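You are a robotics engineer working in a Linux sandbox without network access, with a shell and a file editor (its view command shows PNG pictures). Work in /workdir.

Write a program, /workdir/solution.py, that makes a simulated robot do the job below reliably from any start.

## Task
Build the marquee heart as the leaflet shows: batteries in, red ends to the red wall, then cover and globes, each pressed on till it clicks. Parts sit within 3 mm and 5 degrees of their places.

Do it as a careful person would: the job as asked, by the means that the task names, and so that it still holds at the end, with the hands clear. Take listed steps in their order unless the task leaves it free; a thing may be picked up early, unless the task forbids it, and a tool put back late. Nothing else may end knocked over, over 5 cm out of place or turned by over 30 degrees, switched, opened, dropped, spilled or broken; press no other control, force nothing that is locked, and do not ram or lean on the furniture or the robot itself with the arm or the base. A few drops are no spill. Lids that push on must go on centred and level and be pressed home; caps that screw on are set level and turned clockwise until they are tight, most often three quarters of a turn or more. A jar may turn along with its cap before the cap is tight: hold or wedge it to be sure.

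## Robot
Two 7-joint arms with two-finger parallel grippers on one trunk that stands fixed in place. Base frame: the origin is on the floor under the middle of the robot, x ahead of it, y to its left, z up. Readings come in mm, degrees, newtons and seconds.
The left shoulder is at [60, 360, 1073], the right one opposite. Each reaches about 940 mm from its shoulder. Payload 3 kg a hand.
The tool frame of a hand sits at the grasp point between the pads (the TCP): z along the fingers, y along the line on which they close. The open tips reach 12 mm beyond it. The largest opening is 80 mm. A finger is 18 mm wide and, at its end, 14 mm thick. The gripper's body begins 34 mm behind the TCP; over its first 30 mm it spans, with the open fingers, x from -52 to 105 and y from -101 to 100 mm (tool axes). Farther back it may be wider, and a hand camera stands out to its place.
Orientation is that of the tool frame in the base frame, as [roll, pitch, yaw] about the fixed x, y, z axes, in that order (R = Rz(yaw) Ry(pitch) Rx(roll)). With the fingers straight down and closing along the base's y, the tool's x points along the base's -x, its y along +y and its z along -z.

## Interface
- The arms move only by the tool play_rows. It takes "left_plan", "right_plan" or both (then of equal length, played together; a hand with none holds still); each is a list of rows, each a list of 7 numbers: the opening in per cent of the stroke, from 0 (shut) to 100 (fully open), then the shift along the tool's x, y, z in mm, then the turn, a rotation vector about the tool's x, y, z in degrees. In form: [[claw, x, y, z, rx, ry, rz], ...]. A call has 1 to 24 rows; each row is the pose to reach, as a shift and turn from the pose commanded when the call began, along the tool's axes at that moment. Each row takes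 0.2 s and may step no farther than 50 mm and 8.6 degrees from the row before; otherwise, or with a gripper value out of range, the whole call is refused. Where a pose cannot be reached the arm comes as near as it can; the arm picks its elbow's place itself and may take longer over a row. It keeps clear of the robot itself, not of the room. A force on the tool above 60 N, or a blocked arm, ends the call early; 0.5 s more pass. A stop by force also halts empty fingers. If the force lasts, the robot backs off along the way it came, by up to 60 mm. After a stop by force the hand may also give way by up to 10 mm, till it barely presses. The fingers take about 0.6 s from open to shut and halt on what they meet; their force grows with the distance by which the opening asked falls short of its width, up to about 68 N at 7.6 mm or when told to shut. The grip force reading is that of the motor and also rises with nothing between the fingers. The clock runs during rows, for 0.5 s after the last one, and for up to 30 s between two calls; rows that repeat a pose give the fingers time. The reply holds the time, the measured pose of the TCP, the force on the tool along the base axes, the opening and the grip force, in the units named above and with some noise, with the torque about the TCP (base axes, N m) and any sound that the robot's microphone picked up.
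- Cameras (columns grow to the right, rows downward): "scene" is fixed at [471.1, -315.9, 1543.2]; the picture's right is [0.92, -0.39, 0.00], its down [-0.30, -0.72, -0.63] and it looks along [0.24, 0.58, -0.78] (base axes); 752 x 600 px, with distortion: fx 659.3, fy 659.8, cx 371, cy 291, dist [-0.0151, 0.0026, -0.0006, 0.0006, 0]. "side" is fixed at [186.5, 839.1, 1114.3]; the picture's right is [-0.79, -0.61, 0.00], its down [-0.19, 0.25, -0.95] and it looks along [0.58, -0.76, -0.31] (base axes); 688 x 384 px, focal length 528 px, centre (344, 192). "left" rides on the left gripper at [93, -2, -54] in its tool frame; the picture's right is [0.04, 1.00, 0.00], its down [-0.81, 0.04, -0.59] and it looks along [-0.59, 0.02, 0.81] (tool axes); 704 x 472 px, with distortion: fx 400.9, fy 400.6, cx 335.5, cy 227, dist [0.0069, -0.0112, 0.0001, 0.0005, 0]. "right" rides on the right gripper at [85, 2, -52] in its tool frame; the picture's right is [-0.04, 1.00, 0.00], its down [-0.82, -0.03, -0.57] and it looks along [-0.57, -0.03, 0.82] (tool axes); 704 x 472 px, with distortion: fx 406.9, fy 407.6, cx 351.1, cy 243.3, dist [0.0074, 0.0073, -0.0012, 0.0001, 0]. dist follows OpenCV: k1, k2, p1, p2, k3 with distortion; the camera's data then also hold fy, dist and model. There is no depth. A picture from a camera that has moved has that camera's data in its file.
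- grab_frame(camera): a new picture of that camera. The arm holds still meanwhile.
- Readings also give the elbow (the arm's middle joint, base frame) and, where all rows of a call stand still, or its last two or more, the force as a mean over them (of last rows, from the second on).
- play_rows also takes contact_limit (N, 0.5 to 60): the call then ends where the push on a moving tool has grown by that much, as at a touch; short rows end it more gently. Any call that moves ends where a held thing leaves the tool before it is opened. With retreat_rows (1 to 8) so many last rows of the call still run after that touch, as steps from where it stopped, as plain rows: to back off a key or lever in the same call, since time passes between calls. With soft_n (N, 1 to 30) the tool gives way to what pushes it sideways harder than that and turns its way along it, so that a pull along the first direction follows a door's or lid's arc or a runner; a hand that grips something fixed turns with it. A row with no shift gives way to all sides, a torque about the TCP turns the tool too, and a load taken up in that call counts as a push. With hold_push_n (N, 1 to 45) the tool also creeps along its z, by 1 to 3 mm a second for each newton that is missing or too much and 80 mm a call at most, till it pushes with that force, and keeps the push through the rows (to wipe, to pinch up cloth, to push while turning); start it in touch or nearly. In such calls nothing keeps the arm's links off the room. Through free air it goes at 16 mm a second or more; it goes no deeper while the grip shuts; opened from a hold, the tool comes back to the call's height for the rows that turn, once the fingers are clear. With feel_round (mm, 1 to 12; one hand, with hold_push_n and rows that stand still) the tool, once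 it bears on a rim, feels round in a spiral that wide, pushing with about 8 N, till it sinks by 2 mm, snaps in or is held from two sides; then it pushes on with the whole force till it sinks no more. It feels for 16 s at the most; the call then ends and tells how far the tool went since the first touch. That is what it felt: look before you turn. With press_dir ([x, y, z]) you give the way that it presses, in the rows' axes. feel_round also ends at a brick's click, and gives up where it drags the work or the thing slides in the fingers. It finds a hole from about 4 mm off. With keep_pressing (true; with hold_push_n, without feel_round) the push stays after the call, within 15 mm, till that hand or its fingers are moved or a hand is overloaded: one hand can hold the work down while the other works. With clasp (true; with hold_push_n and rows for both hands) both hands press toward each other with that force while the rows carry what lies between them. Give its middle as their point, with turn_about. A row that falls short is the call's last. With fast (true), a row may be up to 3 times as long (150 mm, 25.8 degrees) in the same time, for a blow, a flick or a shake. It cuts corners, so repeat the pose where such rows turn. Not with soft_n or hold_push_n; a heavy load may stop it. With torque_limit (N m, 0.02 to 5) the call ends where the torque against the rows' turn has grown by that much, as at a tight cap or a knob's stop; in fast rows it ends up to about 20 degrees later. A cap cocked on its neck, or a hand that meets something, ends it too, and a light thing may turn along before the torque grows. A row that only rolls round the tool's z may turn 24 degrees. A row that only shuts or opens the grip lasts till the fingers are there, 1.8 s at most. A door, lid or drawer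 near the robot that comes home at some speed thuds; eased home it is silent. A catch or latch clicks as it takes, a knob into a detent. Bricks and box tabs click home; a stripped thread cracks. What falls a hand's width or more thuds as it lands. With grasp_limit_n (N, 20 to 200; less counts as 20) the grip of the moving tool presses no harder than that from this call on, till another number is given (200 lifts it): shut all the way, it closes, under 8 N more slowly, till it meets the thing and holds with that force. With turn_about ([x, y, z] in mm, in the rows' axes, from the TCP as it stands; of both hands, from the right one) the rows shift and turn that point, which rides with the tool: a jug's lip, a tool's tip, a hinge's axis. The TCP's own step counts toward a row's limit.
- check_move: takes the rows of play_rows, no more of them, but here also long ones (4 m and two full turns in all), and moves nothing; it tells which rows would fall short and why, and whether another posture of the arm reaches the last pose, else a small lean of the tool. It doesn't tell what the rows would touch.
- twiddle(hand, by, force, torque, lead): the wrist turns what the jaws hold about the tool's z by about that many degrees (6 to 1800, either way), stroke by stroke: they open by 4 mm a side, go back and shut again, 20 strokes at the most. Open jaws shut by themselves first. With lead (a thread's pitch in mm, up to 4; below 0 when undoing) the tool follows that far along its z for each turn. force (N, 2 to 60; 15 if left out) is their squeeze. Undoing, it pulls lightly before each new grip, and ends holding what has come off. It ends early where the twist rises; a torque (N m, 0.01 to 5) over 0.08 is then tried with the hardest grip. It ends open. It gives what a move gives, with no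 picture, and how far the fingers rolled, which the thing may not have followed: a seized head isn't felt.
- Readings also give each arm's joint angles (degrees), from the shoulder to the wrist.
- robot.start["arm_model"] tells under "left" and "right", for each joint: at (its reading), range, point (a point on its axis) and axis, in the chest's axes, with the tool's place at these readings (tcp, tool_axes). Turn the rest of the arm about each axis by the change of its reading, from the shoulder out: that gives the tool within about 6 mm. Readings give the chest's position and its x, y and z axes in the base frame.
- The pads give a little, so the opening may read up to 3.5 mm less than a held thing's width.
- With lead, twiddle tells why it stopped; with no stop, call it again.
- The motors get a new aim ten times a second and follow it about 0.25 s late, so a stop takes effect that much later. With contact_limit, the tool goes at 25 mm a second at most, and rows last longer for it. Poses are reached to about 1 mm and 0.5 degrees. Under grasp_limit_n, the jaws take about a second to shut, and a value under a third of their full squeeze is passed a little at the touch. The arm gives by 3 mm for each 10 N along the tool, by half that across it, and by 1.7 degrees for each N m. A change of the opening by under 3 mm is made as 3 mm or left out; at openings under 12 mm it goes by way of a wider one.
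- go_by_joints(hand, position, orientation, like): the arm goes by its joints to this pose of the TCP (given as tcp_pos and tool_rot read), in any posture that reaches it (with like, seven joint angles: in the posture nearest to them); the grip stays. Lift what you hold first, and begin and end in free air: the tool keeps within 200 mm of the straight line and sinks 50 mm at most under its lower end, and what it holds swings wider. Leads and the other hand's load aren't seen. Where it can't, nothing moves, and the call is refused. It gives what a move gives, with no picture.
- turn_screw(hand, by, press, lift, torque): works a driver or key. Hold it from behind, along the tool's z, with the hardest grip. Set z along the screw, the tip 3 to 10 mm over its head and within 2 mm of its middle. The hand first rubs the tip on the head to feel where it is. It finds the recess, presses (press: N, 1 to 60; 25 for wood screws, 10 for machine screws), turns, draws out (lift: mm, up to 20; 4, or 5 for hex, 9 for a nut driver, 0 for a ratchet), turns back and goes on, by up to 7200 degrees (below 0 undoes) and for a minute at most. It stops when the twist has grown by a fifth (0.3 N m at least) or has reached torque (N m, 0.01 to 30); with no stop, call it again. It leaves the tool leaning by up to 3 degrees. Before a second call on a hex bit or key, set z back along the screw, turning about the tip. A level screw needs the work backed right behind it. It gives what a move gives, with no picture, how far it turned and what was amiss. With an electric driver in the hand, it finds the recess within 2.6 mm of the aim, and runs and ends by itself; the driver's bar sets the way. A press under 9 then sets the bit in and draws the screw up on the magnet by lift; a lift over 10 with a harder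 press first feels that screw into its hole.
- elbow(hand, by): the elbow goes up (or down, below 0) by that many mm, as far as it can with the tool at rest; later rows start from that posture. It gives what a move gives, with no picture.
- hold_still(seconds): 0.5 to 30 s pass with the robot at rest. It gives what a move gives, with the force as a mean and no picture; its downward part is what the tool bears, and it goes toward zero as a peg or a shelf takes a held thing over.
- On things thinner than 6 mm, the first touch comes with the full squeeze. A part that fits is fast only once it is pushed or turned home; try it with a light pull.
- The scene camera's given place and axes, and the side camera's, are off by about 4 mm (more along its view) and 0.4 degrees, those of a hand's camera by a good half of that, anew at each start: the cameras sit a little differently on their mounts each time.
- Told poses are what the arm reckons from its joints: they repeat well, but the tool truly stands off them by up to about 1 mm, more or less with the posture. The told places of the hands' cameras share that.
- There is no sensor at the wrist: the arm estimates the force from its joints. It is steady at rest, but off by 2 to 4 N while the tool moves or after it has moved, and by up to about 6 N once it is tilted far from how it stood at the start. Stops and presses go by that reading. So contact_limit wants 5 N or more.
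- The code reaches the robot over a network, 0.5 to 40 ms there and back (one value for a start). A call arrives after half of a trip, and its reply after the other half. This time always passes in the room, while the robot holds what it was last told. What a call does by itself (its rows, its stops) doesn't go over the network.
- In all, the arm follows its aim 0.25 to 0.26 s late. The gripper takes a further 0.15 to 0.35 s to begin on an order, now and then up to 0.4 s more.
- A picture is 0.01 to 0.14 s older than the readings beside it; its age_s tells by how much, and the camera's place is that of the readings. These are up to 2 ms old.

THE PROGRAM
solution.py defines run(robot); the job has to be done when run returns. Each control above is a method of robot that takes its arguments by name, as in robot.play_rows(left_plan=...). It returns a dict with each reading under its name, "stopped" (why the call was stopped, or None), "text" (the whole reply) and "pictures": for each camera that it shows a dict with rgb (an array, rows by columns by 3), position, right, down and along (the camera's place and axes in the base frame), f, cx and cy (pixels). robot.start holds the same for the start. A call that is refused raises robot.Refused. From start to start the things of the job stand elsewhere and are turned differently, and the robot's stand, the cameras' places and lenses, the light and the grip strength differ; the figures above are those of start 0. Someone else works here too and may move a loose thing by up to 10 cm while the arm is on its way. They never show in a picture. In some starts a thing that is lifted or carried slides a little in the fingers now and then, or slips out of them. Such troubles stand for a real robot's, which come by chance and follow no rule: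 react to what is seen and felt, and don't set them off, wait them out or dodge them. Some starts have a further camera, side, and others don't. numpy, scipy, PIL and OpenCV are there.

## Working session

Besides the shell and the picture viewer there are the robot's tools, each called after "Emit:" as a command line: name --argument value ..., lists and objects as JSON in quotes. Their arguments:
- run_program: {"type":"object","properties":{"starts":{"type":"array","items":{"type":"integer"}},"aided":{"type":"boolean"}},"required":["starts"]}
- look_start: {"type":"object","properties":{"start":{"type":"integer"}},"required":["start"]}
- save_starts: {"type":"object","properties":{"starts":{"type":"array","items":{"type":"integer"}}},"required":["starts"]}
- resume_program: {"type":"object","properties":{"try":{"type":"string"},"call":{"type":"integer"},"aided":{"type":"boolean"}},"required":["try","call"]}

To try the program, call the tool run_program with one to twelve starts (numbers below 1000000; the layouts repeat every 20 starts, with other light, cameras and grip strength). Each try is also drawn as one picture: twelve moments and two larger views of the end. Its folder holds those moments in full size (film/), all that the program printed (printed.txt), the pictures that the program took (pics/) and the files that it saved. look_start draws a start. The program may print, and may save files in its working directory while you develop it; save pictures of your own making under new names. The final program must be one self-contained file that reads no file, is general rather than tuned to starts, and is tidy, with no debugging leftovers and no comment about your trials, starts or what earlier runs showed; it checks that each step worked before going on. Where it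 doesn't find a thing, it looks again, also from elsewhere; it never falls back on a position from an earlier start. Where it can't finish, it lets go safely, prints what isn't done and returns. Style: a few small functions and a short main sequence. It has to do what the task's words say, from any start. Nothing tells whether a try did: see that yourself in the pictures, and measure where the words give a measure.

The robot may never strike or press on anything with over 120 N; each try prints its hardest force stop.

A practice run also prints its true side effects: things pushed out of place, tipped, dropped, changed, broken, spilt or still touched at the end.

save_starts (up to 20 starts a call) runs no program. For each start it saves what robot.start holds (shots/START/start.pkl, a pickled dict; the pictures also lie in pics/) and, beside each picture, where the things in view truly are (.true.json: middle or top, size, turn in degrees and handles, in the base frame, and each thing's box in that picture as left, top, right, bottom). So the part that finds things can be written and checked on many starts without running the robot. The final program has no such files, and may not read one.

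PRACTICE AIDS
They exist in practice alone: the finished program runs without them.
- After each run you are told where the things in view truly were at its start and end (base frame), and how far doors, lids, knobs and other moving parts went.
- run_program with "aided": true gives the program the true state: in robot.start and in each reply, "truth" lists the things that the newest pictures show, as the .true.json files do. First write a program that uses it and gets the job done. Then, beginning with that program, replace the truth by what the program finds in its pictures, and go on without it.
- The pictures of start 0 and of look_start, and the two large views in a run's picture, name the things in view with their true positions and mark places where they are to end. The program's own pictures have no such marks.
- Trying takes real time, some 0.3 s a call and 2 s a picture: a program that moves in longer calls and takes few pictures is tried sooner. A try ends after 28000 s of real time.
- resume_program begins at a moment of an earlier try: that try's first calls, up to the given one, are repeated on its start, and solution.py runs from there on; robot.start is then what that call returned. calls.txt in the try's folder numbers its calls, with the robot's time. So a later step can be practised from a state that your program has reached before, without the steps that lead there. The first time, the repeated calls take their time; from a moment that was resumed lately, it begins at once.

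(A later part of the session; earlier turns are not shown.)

View /workdir/tmp/a.png

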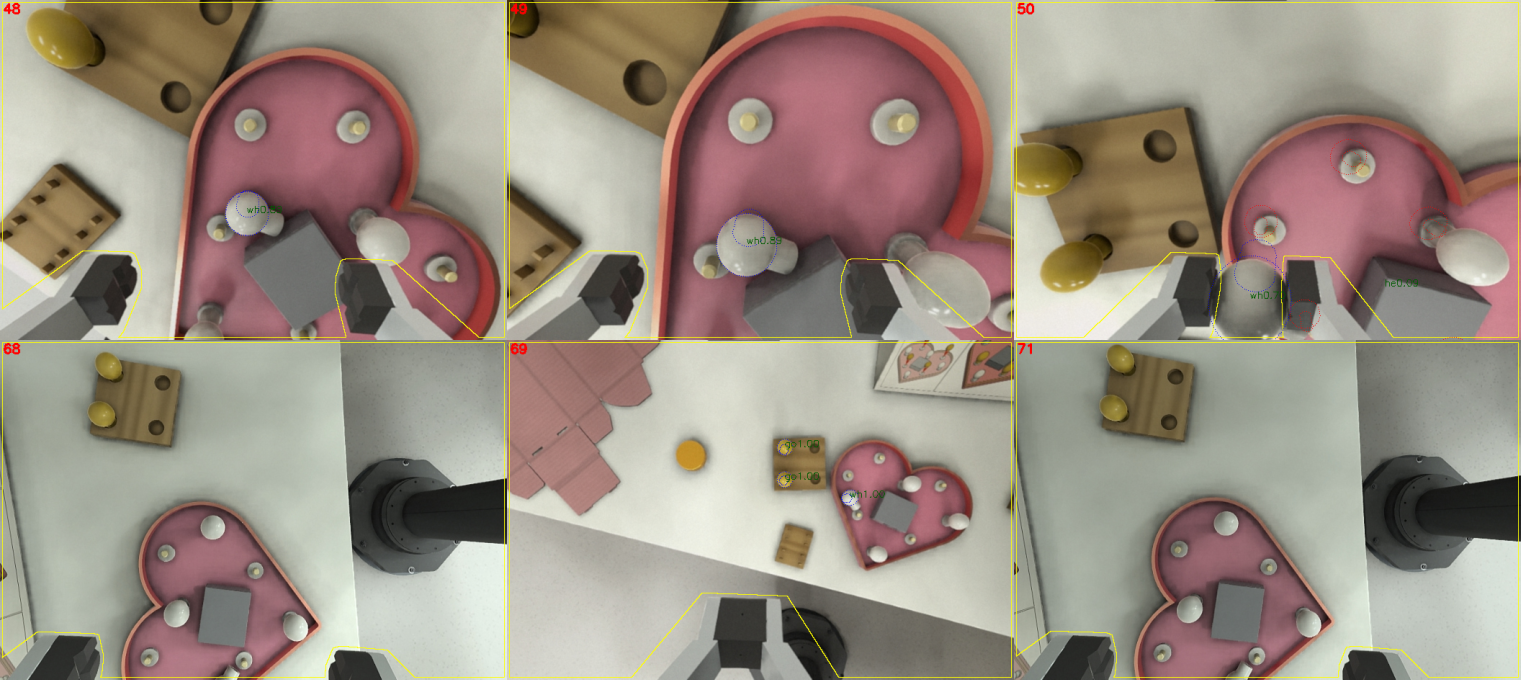

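```bash
cd /workdir && ls && wc -l src/*.py && cat src/10_shapes.py src/20_view.py
```

```text
build.py
dev
ed.py
mont.py
pics
runs
shots
solution.py
src
start0
tmp
truth.py
  139 src/10_shapes.py
  181 src/20_view.py
  138 src/30_find.py
  158 src/40_arm.py
  109 src/50_plan.py
  317 src/60_job.py
 1042 total
"""Builds the marquee heart: two batteries, their cover, four white and four gold globes.

Lengths are in mm and angles in degrees; a frame is a 4 x 4 matrix. The hand cameras find each
thing by its colour and then fit its outline to the edges in the picture.
"""
from collections import namedtuple
from contextlib import suppress
from copy import copy
from dataclasses import dataclass
from itertools import permutations, product

import cv2
import numpy as np
from numpy.linalg import inv, norm
from scipy.ndimage import gaussian_filter1d
from scipy.spatial.transform import Rotation


class Miss(Exception):
    """A step did not work out; it may be tried again."""


# ---------------------------------------------------------------- frames and shapes

def frame_at(place=(0, 0, 0), yaw=0, pitch=0, roll=0):
    frame = np.eye(4)
    frame[:3, :3] = Rotation.from_euler("xyz", [roll, pitch, yaw], degrees=True).as_matrix()
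    frame[:3, 3] = place
    return frame


def hand_at(place, heading, lean):
    """A tool frame with its fingers down and its camera toward the heading, raised by the lean."""
    return frame_at(place, heading, -lean, 180)


def moved(frame, shift, turn=(0, 0, 0)):
    """The frame shifted, and turned about its own origin, in the base's axes."""
    result = frame.copy()
    result[:3, :3] = Rotation.from_rotvec(turn, degrees=True).as_matrix() @ frame[:3, :3]
    result[:3, 3] += shift
    return result


def raised(frame, height):
    return moved(frame, (0, 0, height))


def carry(frame, points):
    return np.asarray(points, float) @ frame[:3, :3].T + frame[:3, 3]


def bearing(vector):
    return np.degrees(np.arctan2(vector[1], vector[0]))


def wrapped(angle, middle=0):
    return (angle - middle + 180) % 360 + middle - 180


def turn_between(start, end):
    return Rotation.from_matrix(start[:3, :3].T @ end[:3, :3]).as_rotvec(degrees=True)


def ring(radius, count=40):
    angles = np.linspace(0, 2 * np.pi, count, endpoint=False)
    return radius * np.c_[np.cos(angles), np.sin(angles), 0 * angles]


def lathe(*profile):
    return np.vstack([ring(radius) + (0, 0, z) for radius, z in profile])


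def block(xs, ys, zs):
    return np.array(list(product(xs, ys, zs)), float)


# The kit at its nominal size; the cameras measure its true scale. The heart's frame lies on the
# table under its middle, with y toward the notch. A battery's x points to its red end. A globe's
# origin is the middle of its ball, with the neck along -z.
FLOOR, DISC_TOP, PEG_TOP, RIM_TOP = 11.3, 14.7, 24.1, 25.5
BALL, NECK, GLOBE_IN_HOLDER, BATTERY_ON_REST = 14.2, 24.0, 29.6, 14.3
COVER_HALF = np.array([31.2, 27.25, 11.08])
BAYS = np.array([(0, 17.0, 22.1), (0, -10.4, 22.1)])
BAY_WALL = block([25.8], range(-15, 16, 3), [24])
COVER_SEAT = np.array([0, 3.3, FLOOR + COVER_HALF[2]])
SOCKETS = np.array([(0, -80, 0), (54.9, -27.95, 0), (102.45, 31.9, 0), (62.6, 85.85, 0),
                    (0, 58.5, 0), (-62.6, 85.85, 0), (-102.45, 31.9, 0), (-54.9, -27.95, 0)])
LOBE = [(62 + 68 * np.cos(a), 46 + 68 * np.sin(a), 0) for a in np.radians(range(-44, 156, 8))]
HEART_OUTLINE = np.vstack([[(0, -115, 0)], LOBE, np.array(LOBE)[::-1] * (-1, 1, 1)])

# A solid is a convex cloud of points. Its edge tells how light, redness and yellowness change
# across its outline: one row for a change of known sign, several for any change.
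Solid = namedtuple("Solid", "points edge")
TO_LIGHT, TO_PINK, FROM_YELLOW = [(1, 0, 0)], [(0, 1, 0)], [(0, 0.3, -1)]
ANY_EDGE, HUE_EDGE = np.eye(3), np.diag([0.25, 1, 0.7])
GLOBE = [lathe(*[(BALL * np.cos(a), BALL * np.sin(a)) for a in np.radians(range(-90, 91, 9))]),
         lathe((8, -11.5), (8, -NECK))]
GLOBES = ("white", "gold")
SOLIDS = {
    "battery": [Solid(lathe((6.77, -23.65), (6.77, 22.3))[:, ::-1], HUE_EDGE)],
    "cover": [Solid(block((-1, 1), (-1, 1), [1]) * COVER_HALF, ANY_EDGE),
              Solid(block((-1, 1), (-1, 1), (-1, 1)) * COVER_HALF, 0.8 * ANY_EDGE)],
    "white": [Solid(points, ANY_EDGE) for points in GLOBE],
    "gold": [Solid(points, ANY_EDGE) for points in GLOBE],
    "heart": [Solid(lathe((3.8, DISC_TOP), (3.8, PEG_TOP - 0.7), (3.1, PEG_TOP)) + socket, FROM_YELLOW)
              for socket in SOCKETS]
    + [Solid(lathe((10.33, FLOOR), (10.33, DISC_TOP)) + socket, TO_PINK) for socket in SOCKETS],
}


def fingers(opening):
    """The two fingers as convex clouds in the tool frame."""
    finger = np.vstack([block((-5, 5), (0, 14), [12]), block((-9.3, 9.3), (0, 14.5), [9.5]),
                        block((-10.5, 10.5), (0, 19), [-6]), block((-12, 12), (12, 32), [-30])]) + (0, opening / 2, 0)
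    return [finger, finger * (1, -1, 1)]


@dataclass(eq=False)
class Thing:
    kind: str
    frame: np.ndarray
    scale: float
    match: float = 0.0

    @property
    def place(self):
        return self.frame[:3, 3]

    def at(self, points):
        return carry(self.frame, self.scale * np.asarray(points, float))

    def clouds(self):
        return [self.at(solid.points) for solid in SOLIDS[self.kind]]

    def put(self, frame, scale=None):
        return Thing(self.kind, frame, scale or self.scale, self.match)


# ---------------------------------------------------------------- pictures

def sample(image, pixels, outside=0):
    flat = np.asarray(pixels, np.float32).reshape(-1, 2)
    rows = np.resize(flat, (len(flat) // 1000 + 1, 1000, 2))
    values = cv2.remap(image, rows, None, cv2.INTER_LINEAR, borderValue=outside)
    return values.reshape(-1, *image.shape[2:])[:len(flat)].reshape(pixels.shape[:-1] + image.shape[2:])


def colour_cast(rgb):
    """The commonest tint in a picture of the grey room."""
    pixels = rgb[::4, ::4].reshape(-1, 3) + 1.0
    pixels = pixels[(pixels.max(1) < 250) & (pixels.min(1) > 40)]
    tints = np.log(pixels / pixels[:, 1:2])
    cast = np.median(tints, 0)
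    for _ in range(3):
        cast = np.median(tints[np.argsort(norm(tints - cast, axis=1))[:len(tints) // 2]], 0)
    return np.exp(cast)


class View:
    """A picture from a hand camera, freed of its colour cast, with the camera's geometry."""

    def __init__(self, picture, shift, cast, hidden):
        axes = np.array([picture["right"], picture["down"], picture["along"]]).T
        self.axes = Rotation.from_matrix(axes).as_matrix()
        self.place = np.array(picture["position"]) + shift
        self.focal = np.array([picture["f"], picture.get("fy", picture["f"])])
        self.centre = np.array([picture["cx"], picture["cy"]])
        self.lens = picture.get("dist", np.zeros(5))
        self.size = np.array(picture["rgb"].shape[1::-1])
        rgb = np.minimum(picture["rgb"] / cast, 255 / cast.max()).astype(np.float32)
        r, g, b = cv2.split(cv2.GaussianBlur(rgb, (0, 0), 0.7) + 8)
        self.colour = cv2.merge([(r + g + b) / 3, r - g, g - b])
        self.light, self.red, self.yellow = g, np.log(r / g), np.log(g / b)
        self.free = np.ones(g.shape, np.float32)
        for cloud in hidden:
            cv2.fillConvexPoly(self.free, cv2.convexHull(self.project(cloud).astype(np.int32)), 0)
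        self.free = cv2.erode(self.free, np.ones((7, 7)), borderValue=0)

    def project(self, points):
        local = (points - self.place) @ self.axes
        x, y = np.moveaxis(np.clip(local[..., :2] / np.maximum(local[..., 2:], 1), -4, 4), -1, 0)
        k1, k2, p1, p2, k3 = self.lens
        r2 = np.minimum(x * x + y * y, 2.5)
        gain = 1 + r2 * (k1 + r2 * (k2 + r2 * k3)) + 2 * (p1 * y + p2 * x)
        return np.stack([x * gain + p2 * r2, y * gain + p1 * r2], -1) * self.focal + self.centre

    def within(self, frame):
        """The same view for points given in that frame."""
        view = copy(self)
        view.axes, view.place = frame[:3, :3].T @ self.axes, carry(inv(frame), self.place)
        return view

    def shows(self, points):
        return sample(self.free, self.project(points)) > 0.5

    def mask(self, name):
        red, yellow = self.red, self.yellow
        return {"pink": (red > 0.17) & (red - 0.7 * yellow > 0.17),
                "teal": red < -0.22,
                "gold": (yellow > 0.45) & (yellow > 1.8 * red),
                "white": (abs(red) < 0.13) & (abs(yellow) < 0.16)}[name].astype(np.float32)

    def share(self, name, points):
        """How many of the points show this colour, of those that can be seen."""
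        seen = self.shows(points)
        return (sample(self.mask(name), self.project(points)) * seen).sum(-1) / np.maximum(seen.sum(-1), 1)

    def grid(self, height, cell):
        """Points on a level plane under the camera."""
        span = np.arange(-1, 1, cell / (1.3 * (self.place[2] - height))) * 1.3 * (self.place[2] - height)
        middle = self.place + self.axes[:, 2] * (height - self.place[2]) / min(self.axes[2, 2], -0.6)
        xs = middle[0] + span
        return np.stack(np.meshgrid(xs[(xs > 330) & (xs < 1030)], middle[1] + span, height), -1)[:, :, 0]


# ---------------------------------------------------------------- fitting outlines to edges

def outline(view, cloud):
    """Points along the outline of a convex cloud, with their pixels and outward normals."""
    pixels = view.project(cloud)
    first = cv2.convexHull(pixels.astype(np.float32), returnPoints=False)[:, 0]
    second = np.roll(first, -1)
    sides = pixels[second] - pixels[first]
    lengths = norm(sides, axis=1) + 1e-9
    ends = np.cumsum(lengths)
    along = np.linspace(0, ends[-1], int(np.clip(ends[-1] / 3, 24, 400)), endpoint=False)
    side = np.searchsorted(ends, along)
    back = ((ends[side] - along) / lengths[side])[:, None]
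    points = cloud[first[side]] * back + cloud[second[side]] * (1 - back)
    return points, view.project(points), sides[side, ::-1] * (1, -1) / lengths[side, None]


def covered(pixels, edge_pixels, normals):
    return (pixels @ normals.T - (edge_pixels * normals).sum(1)).max(1) < 2


def nearest_edges(view, pixels, normals, edge, reach):
    """How far along each normal the best edge lies, and how strong it is."""
    steps = np.arange(-np.ceil(reach) - 2, np.ceil(reach) + 2.1, 0.5)
    lines = np.clip(pixels[:, None] + steps[:, None] * normals[:, None], 0, view.size - 1)
    slope = 2 * gaussian_filter1d(sample(view.colour, lines) @ np.transpose(edge), 1.6, axis=1, order=1)
    slope = slope[..., 0] if len(edge) == 1 else norm(slope, axis=2)
    before, here, after, steps = slope[:, 3:-5], slope[:, 4:-4], slope[:, 5:-3], steps[4:-4]
    peaks = np.where((here >= before) & (here >= after), np.maximum(here, 0), 0)
    best = np.arange(len(pixels)), (np.sqrt(peaks) / (1 + (steps / reach) ** 2)).argmax(1)
    bend = np.minimum(before[best] + after[best] - 2 * here[best], -1e-6)
    return steps[best[1]] + np.clip((before[best] - after[best]) / bend, -1, 1) / 4, peaks[best]


def edge_samples(view, thing, solids, hidden, reach):
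    """For each visible outline point: the point, its normal, the edge's pixel and its strength."""
    outlines = [outline(view, thing.at(solid.points)) for solid in solids]
    screens = [outline(view, cloud) for cloud in hidden]
    rows = [np.zeros((0, 8))]
    for i, (points, pixels, normals) in enumerate(outlines):
        seen = view.shows(points)
        others = [outlines[j] for j, solid in enumerate(solids)
                  if j < i or (j > i and solid.edge is solids[i].edge)]
        for other in others + screens if seen.any() else []:
            seen &= ~covered(pixels, *other[1:])
        if seen.any():
            points, pixels, normals = points[seen], pixels[seen], normals[seen]
            offsets, strengths = nearest_edges(view, pixels, normals, solids[i].edge, reach)
            rows.append(np.c_[points, normals, pixels + offsets[:, None] * normals, strengths])
    return np.vstack(rows)


def fit(views, guess, slack, reach, hidden=(), solids=None, first=0):
    """Moves the guess till its outline lies on edges; match is the share of it that does.

    slack: how far the guess may be off along and about the base's x, y and z, and in scale.
    """
    def changed(change):
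        return Thing(guess.kind, moved(guess.frame, change[:3], change[3:6]), guess.scale * (1 + change[6]))

    def misses(change):
        return np.concatenate([((view.project(changed(change).at(points)) - rows[:, 5:7]) * rows[:, 3:5]).sum(1)
                               for view, points, rows in zip(views, local, found)])

    change, stiffness = np.zeros(7) + first, np.diag(1 / np.maximum(slack, 1e-5) ** 2)
    pixels_per_mm = views[0].focal[0] / norm(guess.place - views[0].place)
    for window in np.geomspace(max(reach * pixels_per_mm, 3), 2.5, 5):
        thing = changed(change)
        found = [edge_samples(view, thing, solids or SOLIDS[guess.kind], hidden, window) for view in views]
        local = [carry(inv(thing.frame), rows[:, :3]) / thing.scale for rows in found]
        strengths = np.concatenate([rows[:, 7] for rows in found])
        if len(strengths) < 12:
            return Thing(guess.kind, guess.frame, guess.scale)
        start, errors = change, misses(change)
        slopes = np.array([misses(change + step) - errors for step in 1e-4 * np.eye(7)]).T / 1e-4
        for width in np.geomspace(window, window / 5, 6):
            left = errors + slopes @ (change - start)
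            weighted = slopes.T * (np.clip(strengths / 4, 0, 1) ** 2 / (1 + (left / width) ** 2) ** 2)
            change = change - np.linalg.solve(weighted @ slopes + stiffness, weighted @ left + stiffness @ change)
    thing = changed(change)
    thing.match = np.mean((abs(misses(change)) < 1.2) & (strengths > 1.5))
    return thing


def best_fit(views, guess, slack, reach, hidden=(), solids=None):
    """The best of several fits that begin a little apart, and tilted if the thing may be."""
    firsts = [0] + [np.r_[shift, 0, 0, 0, 0] for shift in ring(0.7 * reach, 4)]
    firsts += [np.r_[0, 0, 0, guess.frame[:3, :3] @ tilt, 0] for tilt in ring(2 * slack[4], 6) if slack[4] > 1]
    return max((fit(views, guess, slack, reach, hidden, solids, first) for first in firsts),
               key=lambda thing: thing.match - 0.01 * norm(turn_between(guess.frame, thing.frame)[:2]))


def camera_shift(view, tool, opening):
    """How far the camera sits off its told place (tool axes), from where it sees the dark pads."""
    pad = block((-9.2, 9.2), (0, 9.5), (-5, 9.55)) + (0, opening / 2, 0)
    inner = block((-11, 11), (-opening / 2 - 2, opening / 2 + 2), (-7, 13))
    back = block((-12, -6), (-opening, opening), (-9, -4))
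    pads = Thing("pads", tool, 1)
    for reach in (7, 3):
        pads = best_fit([view], pads, (3, 3, 3, 0, 0, 0, 0), reach, [carry(tool, inner), carry(tool, back)],
                        [Solid(pad, TO_LIGHT), Solid(pad * (1, -1, 1), TO_LIGHT)])
    return tool[:3, :3].T @ (tool[:3, 3] - pads.place), pads.match
```

```bash
cd /workdir && cat src/30_find.py src/40_arm.py
```

```text
# ---------------------------------------------------------------- finding things

ON_TABLE = (10, 10, 0.7, 0, 0, 10, 0)


def peaks(score, least, spacing, count=12):
    top = (score >= cv2.dilate(score, np.ones((spacing, spacing)))) & (score > least)
    chosen = []
    for index in sorted(map(tuple, np.argwhere(top)), key=lambda index: -score[index]):
        if len(chosen) < count and all(norm(np.subtract(index, other)) > spacing / 2 for other in chosen):
            chosen.append(index)
    return chosen


def search(view, mask, shape, height, cell, yaws, least):
    """Frames at which a level shape is filled by the mask and its surroundings are not."""
    grid = view.grid(height, cell)
    top = sample((2 * mask - 1) * view.free, view.project(grid))
    half = int(norm(shape, axis=1).max() / cell) + 6
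    scores = []
    for yaw in yaws:
        inner = np.zeros((2 * half + 1, 2 * half + 1), np.float32)
        cv2.fillPoly(inner, [np.rint(carry(frame_at(yaw=yaw), shape)[:, :2] / cell + half).astype(np.int32)], 1)
        outer = cv2.dilate(inner, cv2.getStructuringElement(cv2.MORPH_ELLIPSE, (11, 11))) - inner
        kernel = 0.6 * inner / inner.sum() - 0.4 * outer / outer.sum()
        scores.append(cv2.filter2D(top, -1, kernel, borderType=cv2.BORDER_CONSTANT))
    best = np.argmax(scores, 0)
    return [frame_at(grid[index], yaws[best[index]]) for index in peaks(np.max(scores, 0), least, half)]


def rectangle(half_x, half_y):
    return np.array([(1, 1, 0), (-1, 1, 0), (-1, -1, 0), (1, -1, 0)]) * (half_x, half_y, 0)


def find_heart(view, table, scale, height_slack):
    mask, shape = view.mask("pink"), (scale + 0.02) * HEART_OUTLINE
    frames = [frame for yaw in range(0, 360, 30)
              for frame in search(view, mask, shape, table + RIM_TOP, 5, range(yaw, yaw + 30, 6), 0.45)[:2]]
    hearts = [fit([view], Thing("heart", raised(frame, -RIM_TOP), scale), (15, 15, height_slack, 0, 0, 8, 0), 14)
              for frame in frames]
    hearts = [best_fit([view], heart, (15, 15, height_slack, 0, 0, 8, 0), 8) for heart in hearts if heart.match > 0.3]
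    hearts = [heart for heart in hearts if heart.match > 0.5 and view.shows(heart.at(SOCKETS)).sum() > 4]
    return max(hearts, key=lambda heart: heart.match, default=None)


def red_wall_side(views, heart):
    """The heading from the bay to its red wall, in the heart's frame."""
    walls = {yaw: heart.at(carry(frame_at(yaw=yaw), BAY_WALL)) for yaw in (0, 180)}
    return max(walls, key=lambda yaw: sum(sample(view.red, view.project(walls[yaw])).mean() for view in views))


def red_end_shows(view, battery):
    red, teal = (sample(view.red, view.project(battery.at(ring(2.5) + (x, 0, 6)))).mean() for x in (17, -17))
    return red > 0.25 and teal < -0.1 and view.shows(battery.at([(-20, 0, 0), (20, 0, 0)])).all()


def find_batteries(view, heart):
    height = heart.at((0, 0, BATTERY_ON_REST))[2] + 4
    frames = [raised(frame, -4) @ frame_at(yaw=yaw) @ frame_at((along, 0, 0)) for yaw in (0, 180) for along in (6, 14)
              for frame in search(view, view.mask("teal"), rectangle(16, 6.5), height, 1.5, range(0, 180, 10), 0.3)]
    found = [best_fit([view], Thing("battery", frame, heart.scale), ON_TABLE, 4) for frame in frames]
    return [battery for battery in found if red_end_shows(view, battery)]


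def find_covers(view, heart):
    """The cover is as grey as the table, so it is known by four edges round a plain top."""
    grid = view.grid(heart.at(2 * COVER_HALF)[2], 1.5)
    pixels = view.project(grid)
    top = cv2.GaussianBlur(sample(np.log(view.light) + 2 * view.yellow, pixels), (0, 0), 1)
    slope = cv2.Sobel(top, -1, 1, 0) + 1j * cv2.Sobel(top, -1, 0, 1)
    edges = slope ** 2 / (abs(slope) ** 2 + 0.12 ** 2) * sample(view.free, pixels)
    plain = sample(view.mask("white") * view.free, pixels) * (1 - abs(edges))
    yaws, scores = range(0, 180, 6), []
    for yaw in yaws:
        spin = np.exp(-1j * np.radians(yaw))
        local = (np.arange(-32, 33) + 1j * np.arange(-32, 33)[:, None]) * 1.5 * spin / heart.scale
        x, y = abs(local.real) - COVER_HALF[0], abs(local.imag) - COVER_HALF[1]
        sides, inside = np.exp(-x * x / 5) * (y < -2) - np.exp(-y * y / 5) * (x < -2), np.maximum(x, y) < -4
        scores.append(np.maximum(cv2.filter2D((edges * spin ** 2).real, -1, sides / abs(sides).sum()), 0)
                      * cv2.filter2D(plain, -1, inside / inside.sum()))
    best = np.argmax(scores, 0)
    frames = [frame_at(grid[index] - (0, 0, heart.scale * COVER_HALF[2]), yaws[best[index]] + turn)
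              for index in peaks(np.max(scores, 0), 0.35, 25, 4) for turn in (0, 90)]
    return [best_fit([view], Thing("cover", frame, heart.scale), ON_TABLE, 3) for frame in frames]


def ball_rim(view, centres, radius, count=20):
    """Points round balls, as the camera sees them."""
    rays = centres - view.place
    across = np.cross(rays, view.axes[:, 1])
    upward = np.cross(rays, across)
    axes = np.stack([across, upward], -2)
    return centres[..., None, :] + ring(radius, count)[:, :2] @ (axes / norm(axes, axis=-1, keepdims=True))


def globe_colour(view, centre):
    inside = np.vstack([ball_rim(view, centre, radius) for radius in (4, 8, 11)])
    return next((name for name in ("gold", "white") if view.share(name, inside) > 0.7), None)


def find_globes(view, heart):
    grid = view.grid(heart.at((0, 0, GLOBE_IN_HOLDER))[2], 2)
    likely = sample(np.maximum(view.mask("gold"), view.mask("white")) * view.free, view.project(grid)) > 0.5
    inner, outer = (view.project(ball_rim(view, grid[likely], heart.scale * BALL + step)) for step in (-2.5, 2))
    step = norm(sample(view.colour, inner) - sample(view.colour, outer), axis=-1)
    score = np.zeros(likely.shape, np.float32)
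    score[likely] = (np.sqrt(np.clip(step / 50, 0, 1)) * sample(view.free, outer)).mean(1)
    found = []
    for index in peaks(score, 0.5, 11, 30):
        colour = globe_colour(view, grid[index])
        if colour:
            found.append(fit([view], Thing(colour, frame_at(grid[index]), heart.scale),
                             (10, 10, 8, 0, 0, 0, 0), 3, solids=SOLIDS[colour][:1]))
    return found


def find_in_hand(view, held):
    """The held part as it sits now, in the tool frame; it may have slid or tilted in the jaws."""
    slid = best_fit([view], held, (0.5, 0.3, 0.8, 0, 0, 0, 0.03), 5)
    tilted = best_fit([view], slid.put(slid.frame, held.scale), (0.5, 0.3, 0.8, 3, 3, 3, 0.03), 2)
    plain_to_see = norm(turn_between(slid.frame, tilted.frame)) > (2 if held.kind in GLOBES else 5)
    seen = tilted if plain_to_see and tilted.match > slid.match + 0.08 else slid
    return seen.put(seen.frame, held.scale)


FINDERS = {"battery": find_batteries, "cover": find_covers, "white": find_globes, "gold": find_globes}
LEAST_MATCH = {"battery": 0.55, "cover": 0.62, "white": 0.78, "gold": 0.6}


def distinct(things):
    """The best match of each group of things that lie at one place."""
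    kept = []
    for thing in sorted(things, key=lambda thing: -thing.match):
        if thing.match > LEAST_MATCH[thing.kind] and all(norm((thing.place - other.place)[:2]) > 12 for other in kept):
            kept.append(thing)
    return kept


# ---------------------------------------------------------------- an arm

FULL_OPEN, TIP, TIP_HALF = 80, 12, 8.7
EASY_POSTURE = [0, -15, -20, 130, -10, 42, -165]


class Link:
    """Calls the robot and counts the parts that were heard to click home and not to pop off."""

    def __init__(self, robot):
        self.robot, self.clicks = robot, 0

    def call(self, name, **arguments):
        try:
            reply = getattr(self.robot, name)(**arguments)
        except self.robot.Refused as refusal:
            raise Miss(f"a move was refused: {refusal}") from refusal
        heard = str(reply.get("heard"))
        self.clicks += heard.count("snap") - heard.count("pop")
        return reply


class Arm:
    def __init__(self, link, side):
        self.link, self.side, self.reply = link, side, link.robot.start
        self.sign = 1 if side == "left" else -1
        self.shoulder = np.array(self.reply["chest position"]) + (60, 360 * self.sign, 0)
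        self.opening, self.held, self.source = FULL_OPEN, None, None
        self.cast, self.shift = np.ones(3), np.zeros(3)

    def reading(self, name):
        return np.array(self.reply[f"{self.side}_{name}"], float)

    @property
    def tool(self):
        return frame_at(self.reading("tcp_pos"), *self.reading("tool_rot")[::-1])

    @property
    def push(self):
        return self.reading("wrist_force")[2]

    @property
    def wound_up(self):
        return abs(self.reading("joint angles")[0]) > 75

    def outward(self, place):
        return bearing(place - self.shoulder)

    def twist(self, tool):
        """How far the wrist is wound up from where the camera points away from the shoulder."""
        return wrapped(self.sign * (bearing(tool[:, 0]) - self.outward(tool[:3, 3])), 135)

    def stretch(self, tool):
        """The distance from the shoulder to the wrist, which lies 88 mm off the tool's axis."""
        x, y, z = carry(inv(tool), self.shoulder)
        return np.hypot(np.hypot(x, y) - 88, z + 207)

    def play(self, frames, **limits):
        """Plays one row for each frame; tells whether they ran to their end."""
        tool = self.tool
        rows = [np.r_[100 * self.opening / FULL_OPEN, carry(inv(tool), frame[:3, 3]), turn_between(tool, frame)].tolist()
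                for frame in frames]
        self.reply = self.link.call("play_rows", **{f"{self.side}_plan": rows}, **limits)
        return not self.reply["stopped"]

    def glide(self, goal, step=40, **limits):
        """Goes straight to the goal, turning the wrist the way round that it can turn."""
        start = self.tool
        spin = (self.sign * (self.twist(goal) - self.twist(start))
                + wrapped(self.outward(goal[:3, 3]) - self.outward(start[:3, 3])))
        way, tilt = (goal - start)[:3, 3], start[:3, :3] @ turn_between(moved(start, 0, (0, 0, spin)), goal)
        count = int(max(norm(way) / step, (abs(spin) + norm(tilt)) / 7.5)) + 1
        frames = [moved(moved(start, part * way, part * tilt), 0, (0, 0, part * spin))
                  for part in np.arange(1, count + 1)[:20] / count]
        return self.play(frames, **limits) and (count <= 20 or self.glide(goal, step, **limits))

    def move(self, goal, step=40, **limits):
        if not self.glide(goal, step, **limits):
            raise Miss(f"the {self.side} hand was stopped: {self.reply['stopped']}")

    def settle(self, goal):
        """Moves to the goal and takes out what the arm is off by."""
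        for _ in range(3):
            self.move(goal, 20)
            if norm((goal - self.tool)[:2, 3]) < 0.35 and norm(turn_between(self.tool, goal)) < 0.5:
                return
        if norm((goal - self.tool)[:3, 3]) > 2:
            raise Miss(f"the {self.side} hand falls short")

    def travel(self, goal, height):
        """Moves to the goal, crossing the table no lower than that height."""
        if self.tool[2, 3] < height - 3:
            self.move(raised(self.tool, height - self.tool[2, 3]), 20)
        self.move(raised(goal, max(0, height - goal[2, 3])))
        if goal[2, 3] < height:
            self.move(goal, 20)

    def unwind(self):
        with suppress(Miss):
            self.reply = self.link.call("go_by_joints", hand=self.side, position=self.reading("tcp_pos").tolist(),
                                        orientation=self.reading("tool_rot").tolist(), like=EASY_POSTURE)
        note("** unwound", self.side, self.reading("joint angles"), self.reading("tcp_pos"))  #D

    def grip(self, opening):
        self.opening = min(opening, FULL_OPEN)
        self.play([self.tool])

    def let_go(self, gap):
        self.grip(self.reading("grip_width") + gap)
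        self.held = None
        self.glide(raised(self.tool, 50), 8)

    def feel_for_seat(self):
        self.play([self.tool], hold_push_n=9, feel_round=4, press_dir=(-self.tool[2, :3]).tolist())

    def bear(self, newtons, sink=0):
        """Adds that much to the downward push, allowing for how the joints and the wrist give."""
        tool, axes = self.tool, frame_at(yaw=self.outward(self.tool[:3, 3]))[:3, :3]
        lever = norm((tool[:3, 3] - self.shoulder)[:2]) / 1000
        give = axes @ (0.21, 0, 0.7 * lever ** 2) + tool[:3, :3] @ ((0.15, 0.15, 0.3) * tool[2, :3])
        return self.glide(moved(tool, -newtons * give - (0, 0, sink), 0.055 * lever * newtons * axes[:, 1]), 2.5)

    def press(self, most, lowest, clicks):
        """Pushes down harder step by step till the count of clicks reaches that number."""
        height = self.tool[2, 3]
        log, first = [], self.tool[:2, 3]  #D
        for _ in range(12):
            log.append(f"{self.tool[2, 3] - lowest - 2.5:.1f}/{self.push:.0f}")  #D
            missing, sunk, height = most - self.push, height - self.tool[2, 3], self.tool[2, 3]
            if self.link.clicks >= clicks or missing < 2 or height < lowest:
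                break
            if not self.bear(min(missing, 7), min(sunk, 1)):
                break
        note("press", *log, "snap" if self.link.clicks >= clicks else "NOCLICK", "eased", self.tool[:2, 3] - first)  #D

    def ease_to(self, push):
        if self.push > push + 1:
            self.bear(push - self.push)

    def picture(self):
        return self.link.call("grab_frame", camera=self.side)["pictures"][self.side]

    def calibrate(self, stations):
        """Measures the camera's colour cast and true place on the way through these poses."""
        casts, shifts = [], []
        for station in stations:
            self.move(station)
            picture = self.picture()
            casts.append(colour_cast(picture["rgb"]))
            shifts.append(camera_shift(View(picture, 0, casts[-1], []), self.tool, self.reading("grip_width"))[0])
        self.cast, self.shift = np.median(casts, 0), np.median(shifts, 0)
        note("shift", self.side, self.shift, np.ptp(shifts, axis=0), self.cast)  #D

    def look(self):
        hidden = [carry(self.tool, finger) for finger in fingers(self.reading("grip_width"))]
        return View(self.picture(), self.tool[:3, :3] @ self.shift, self.cast, hidden)
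```

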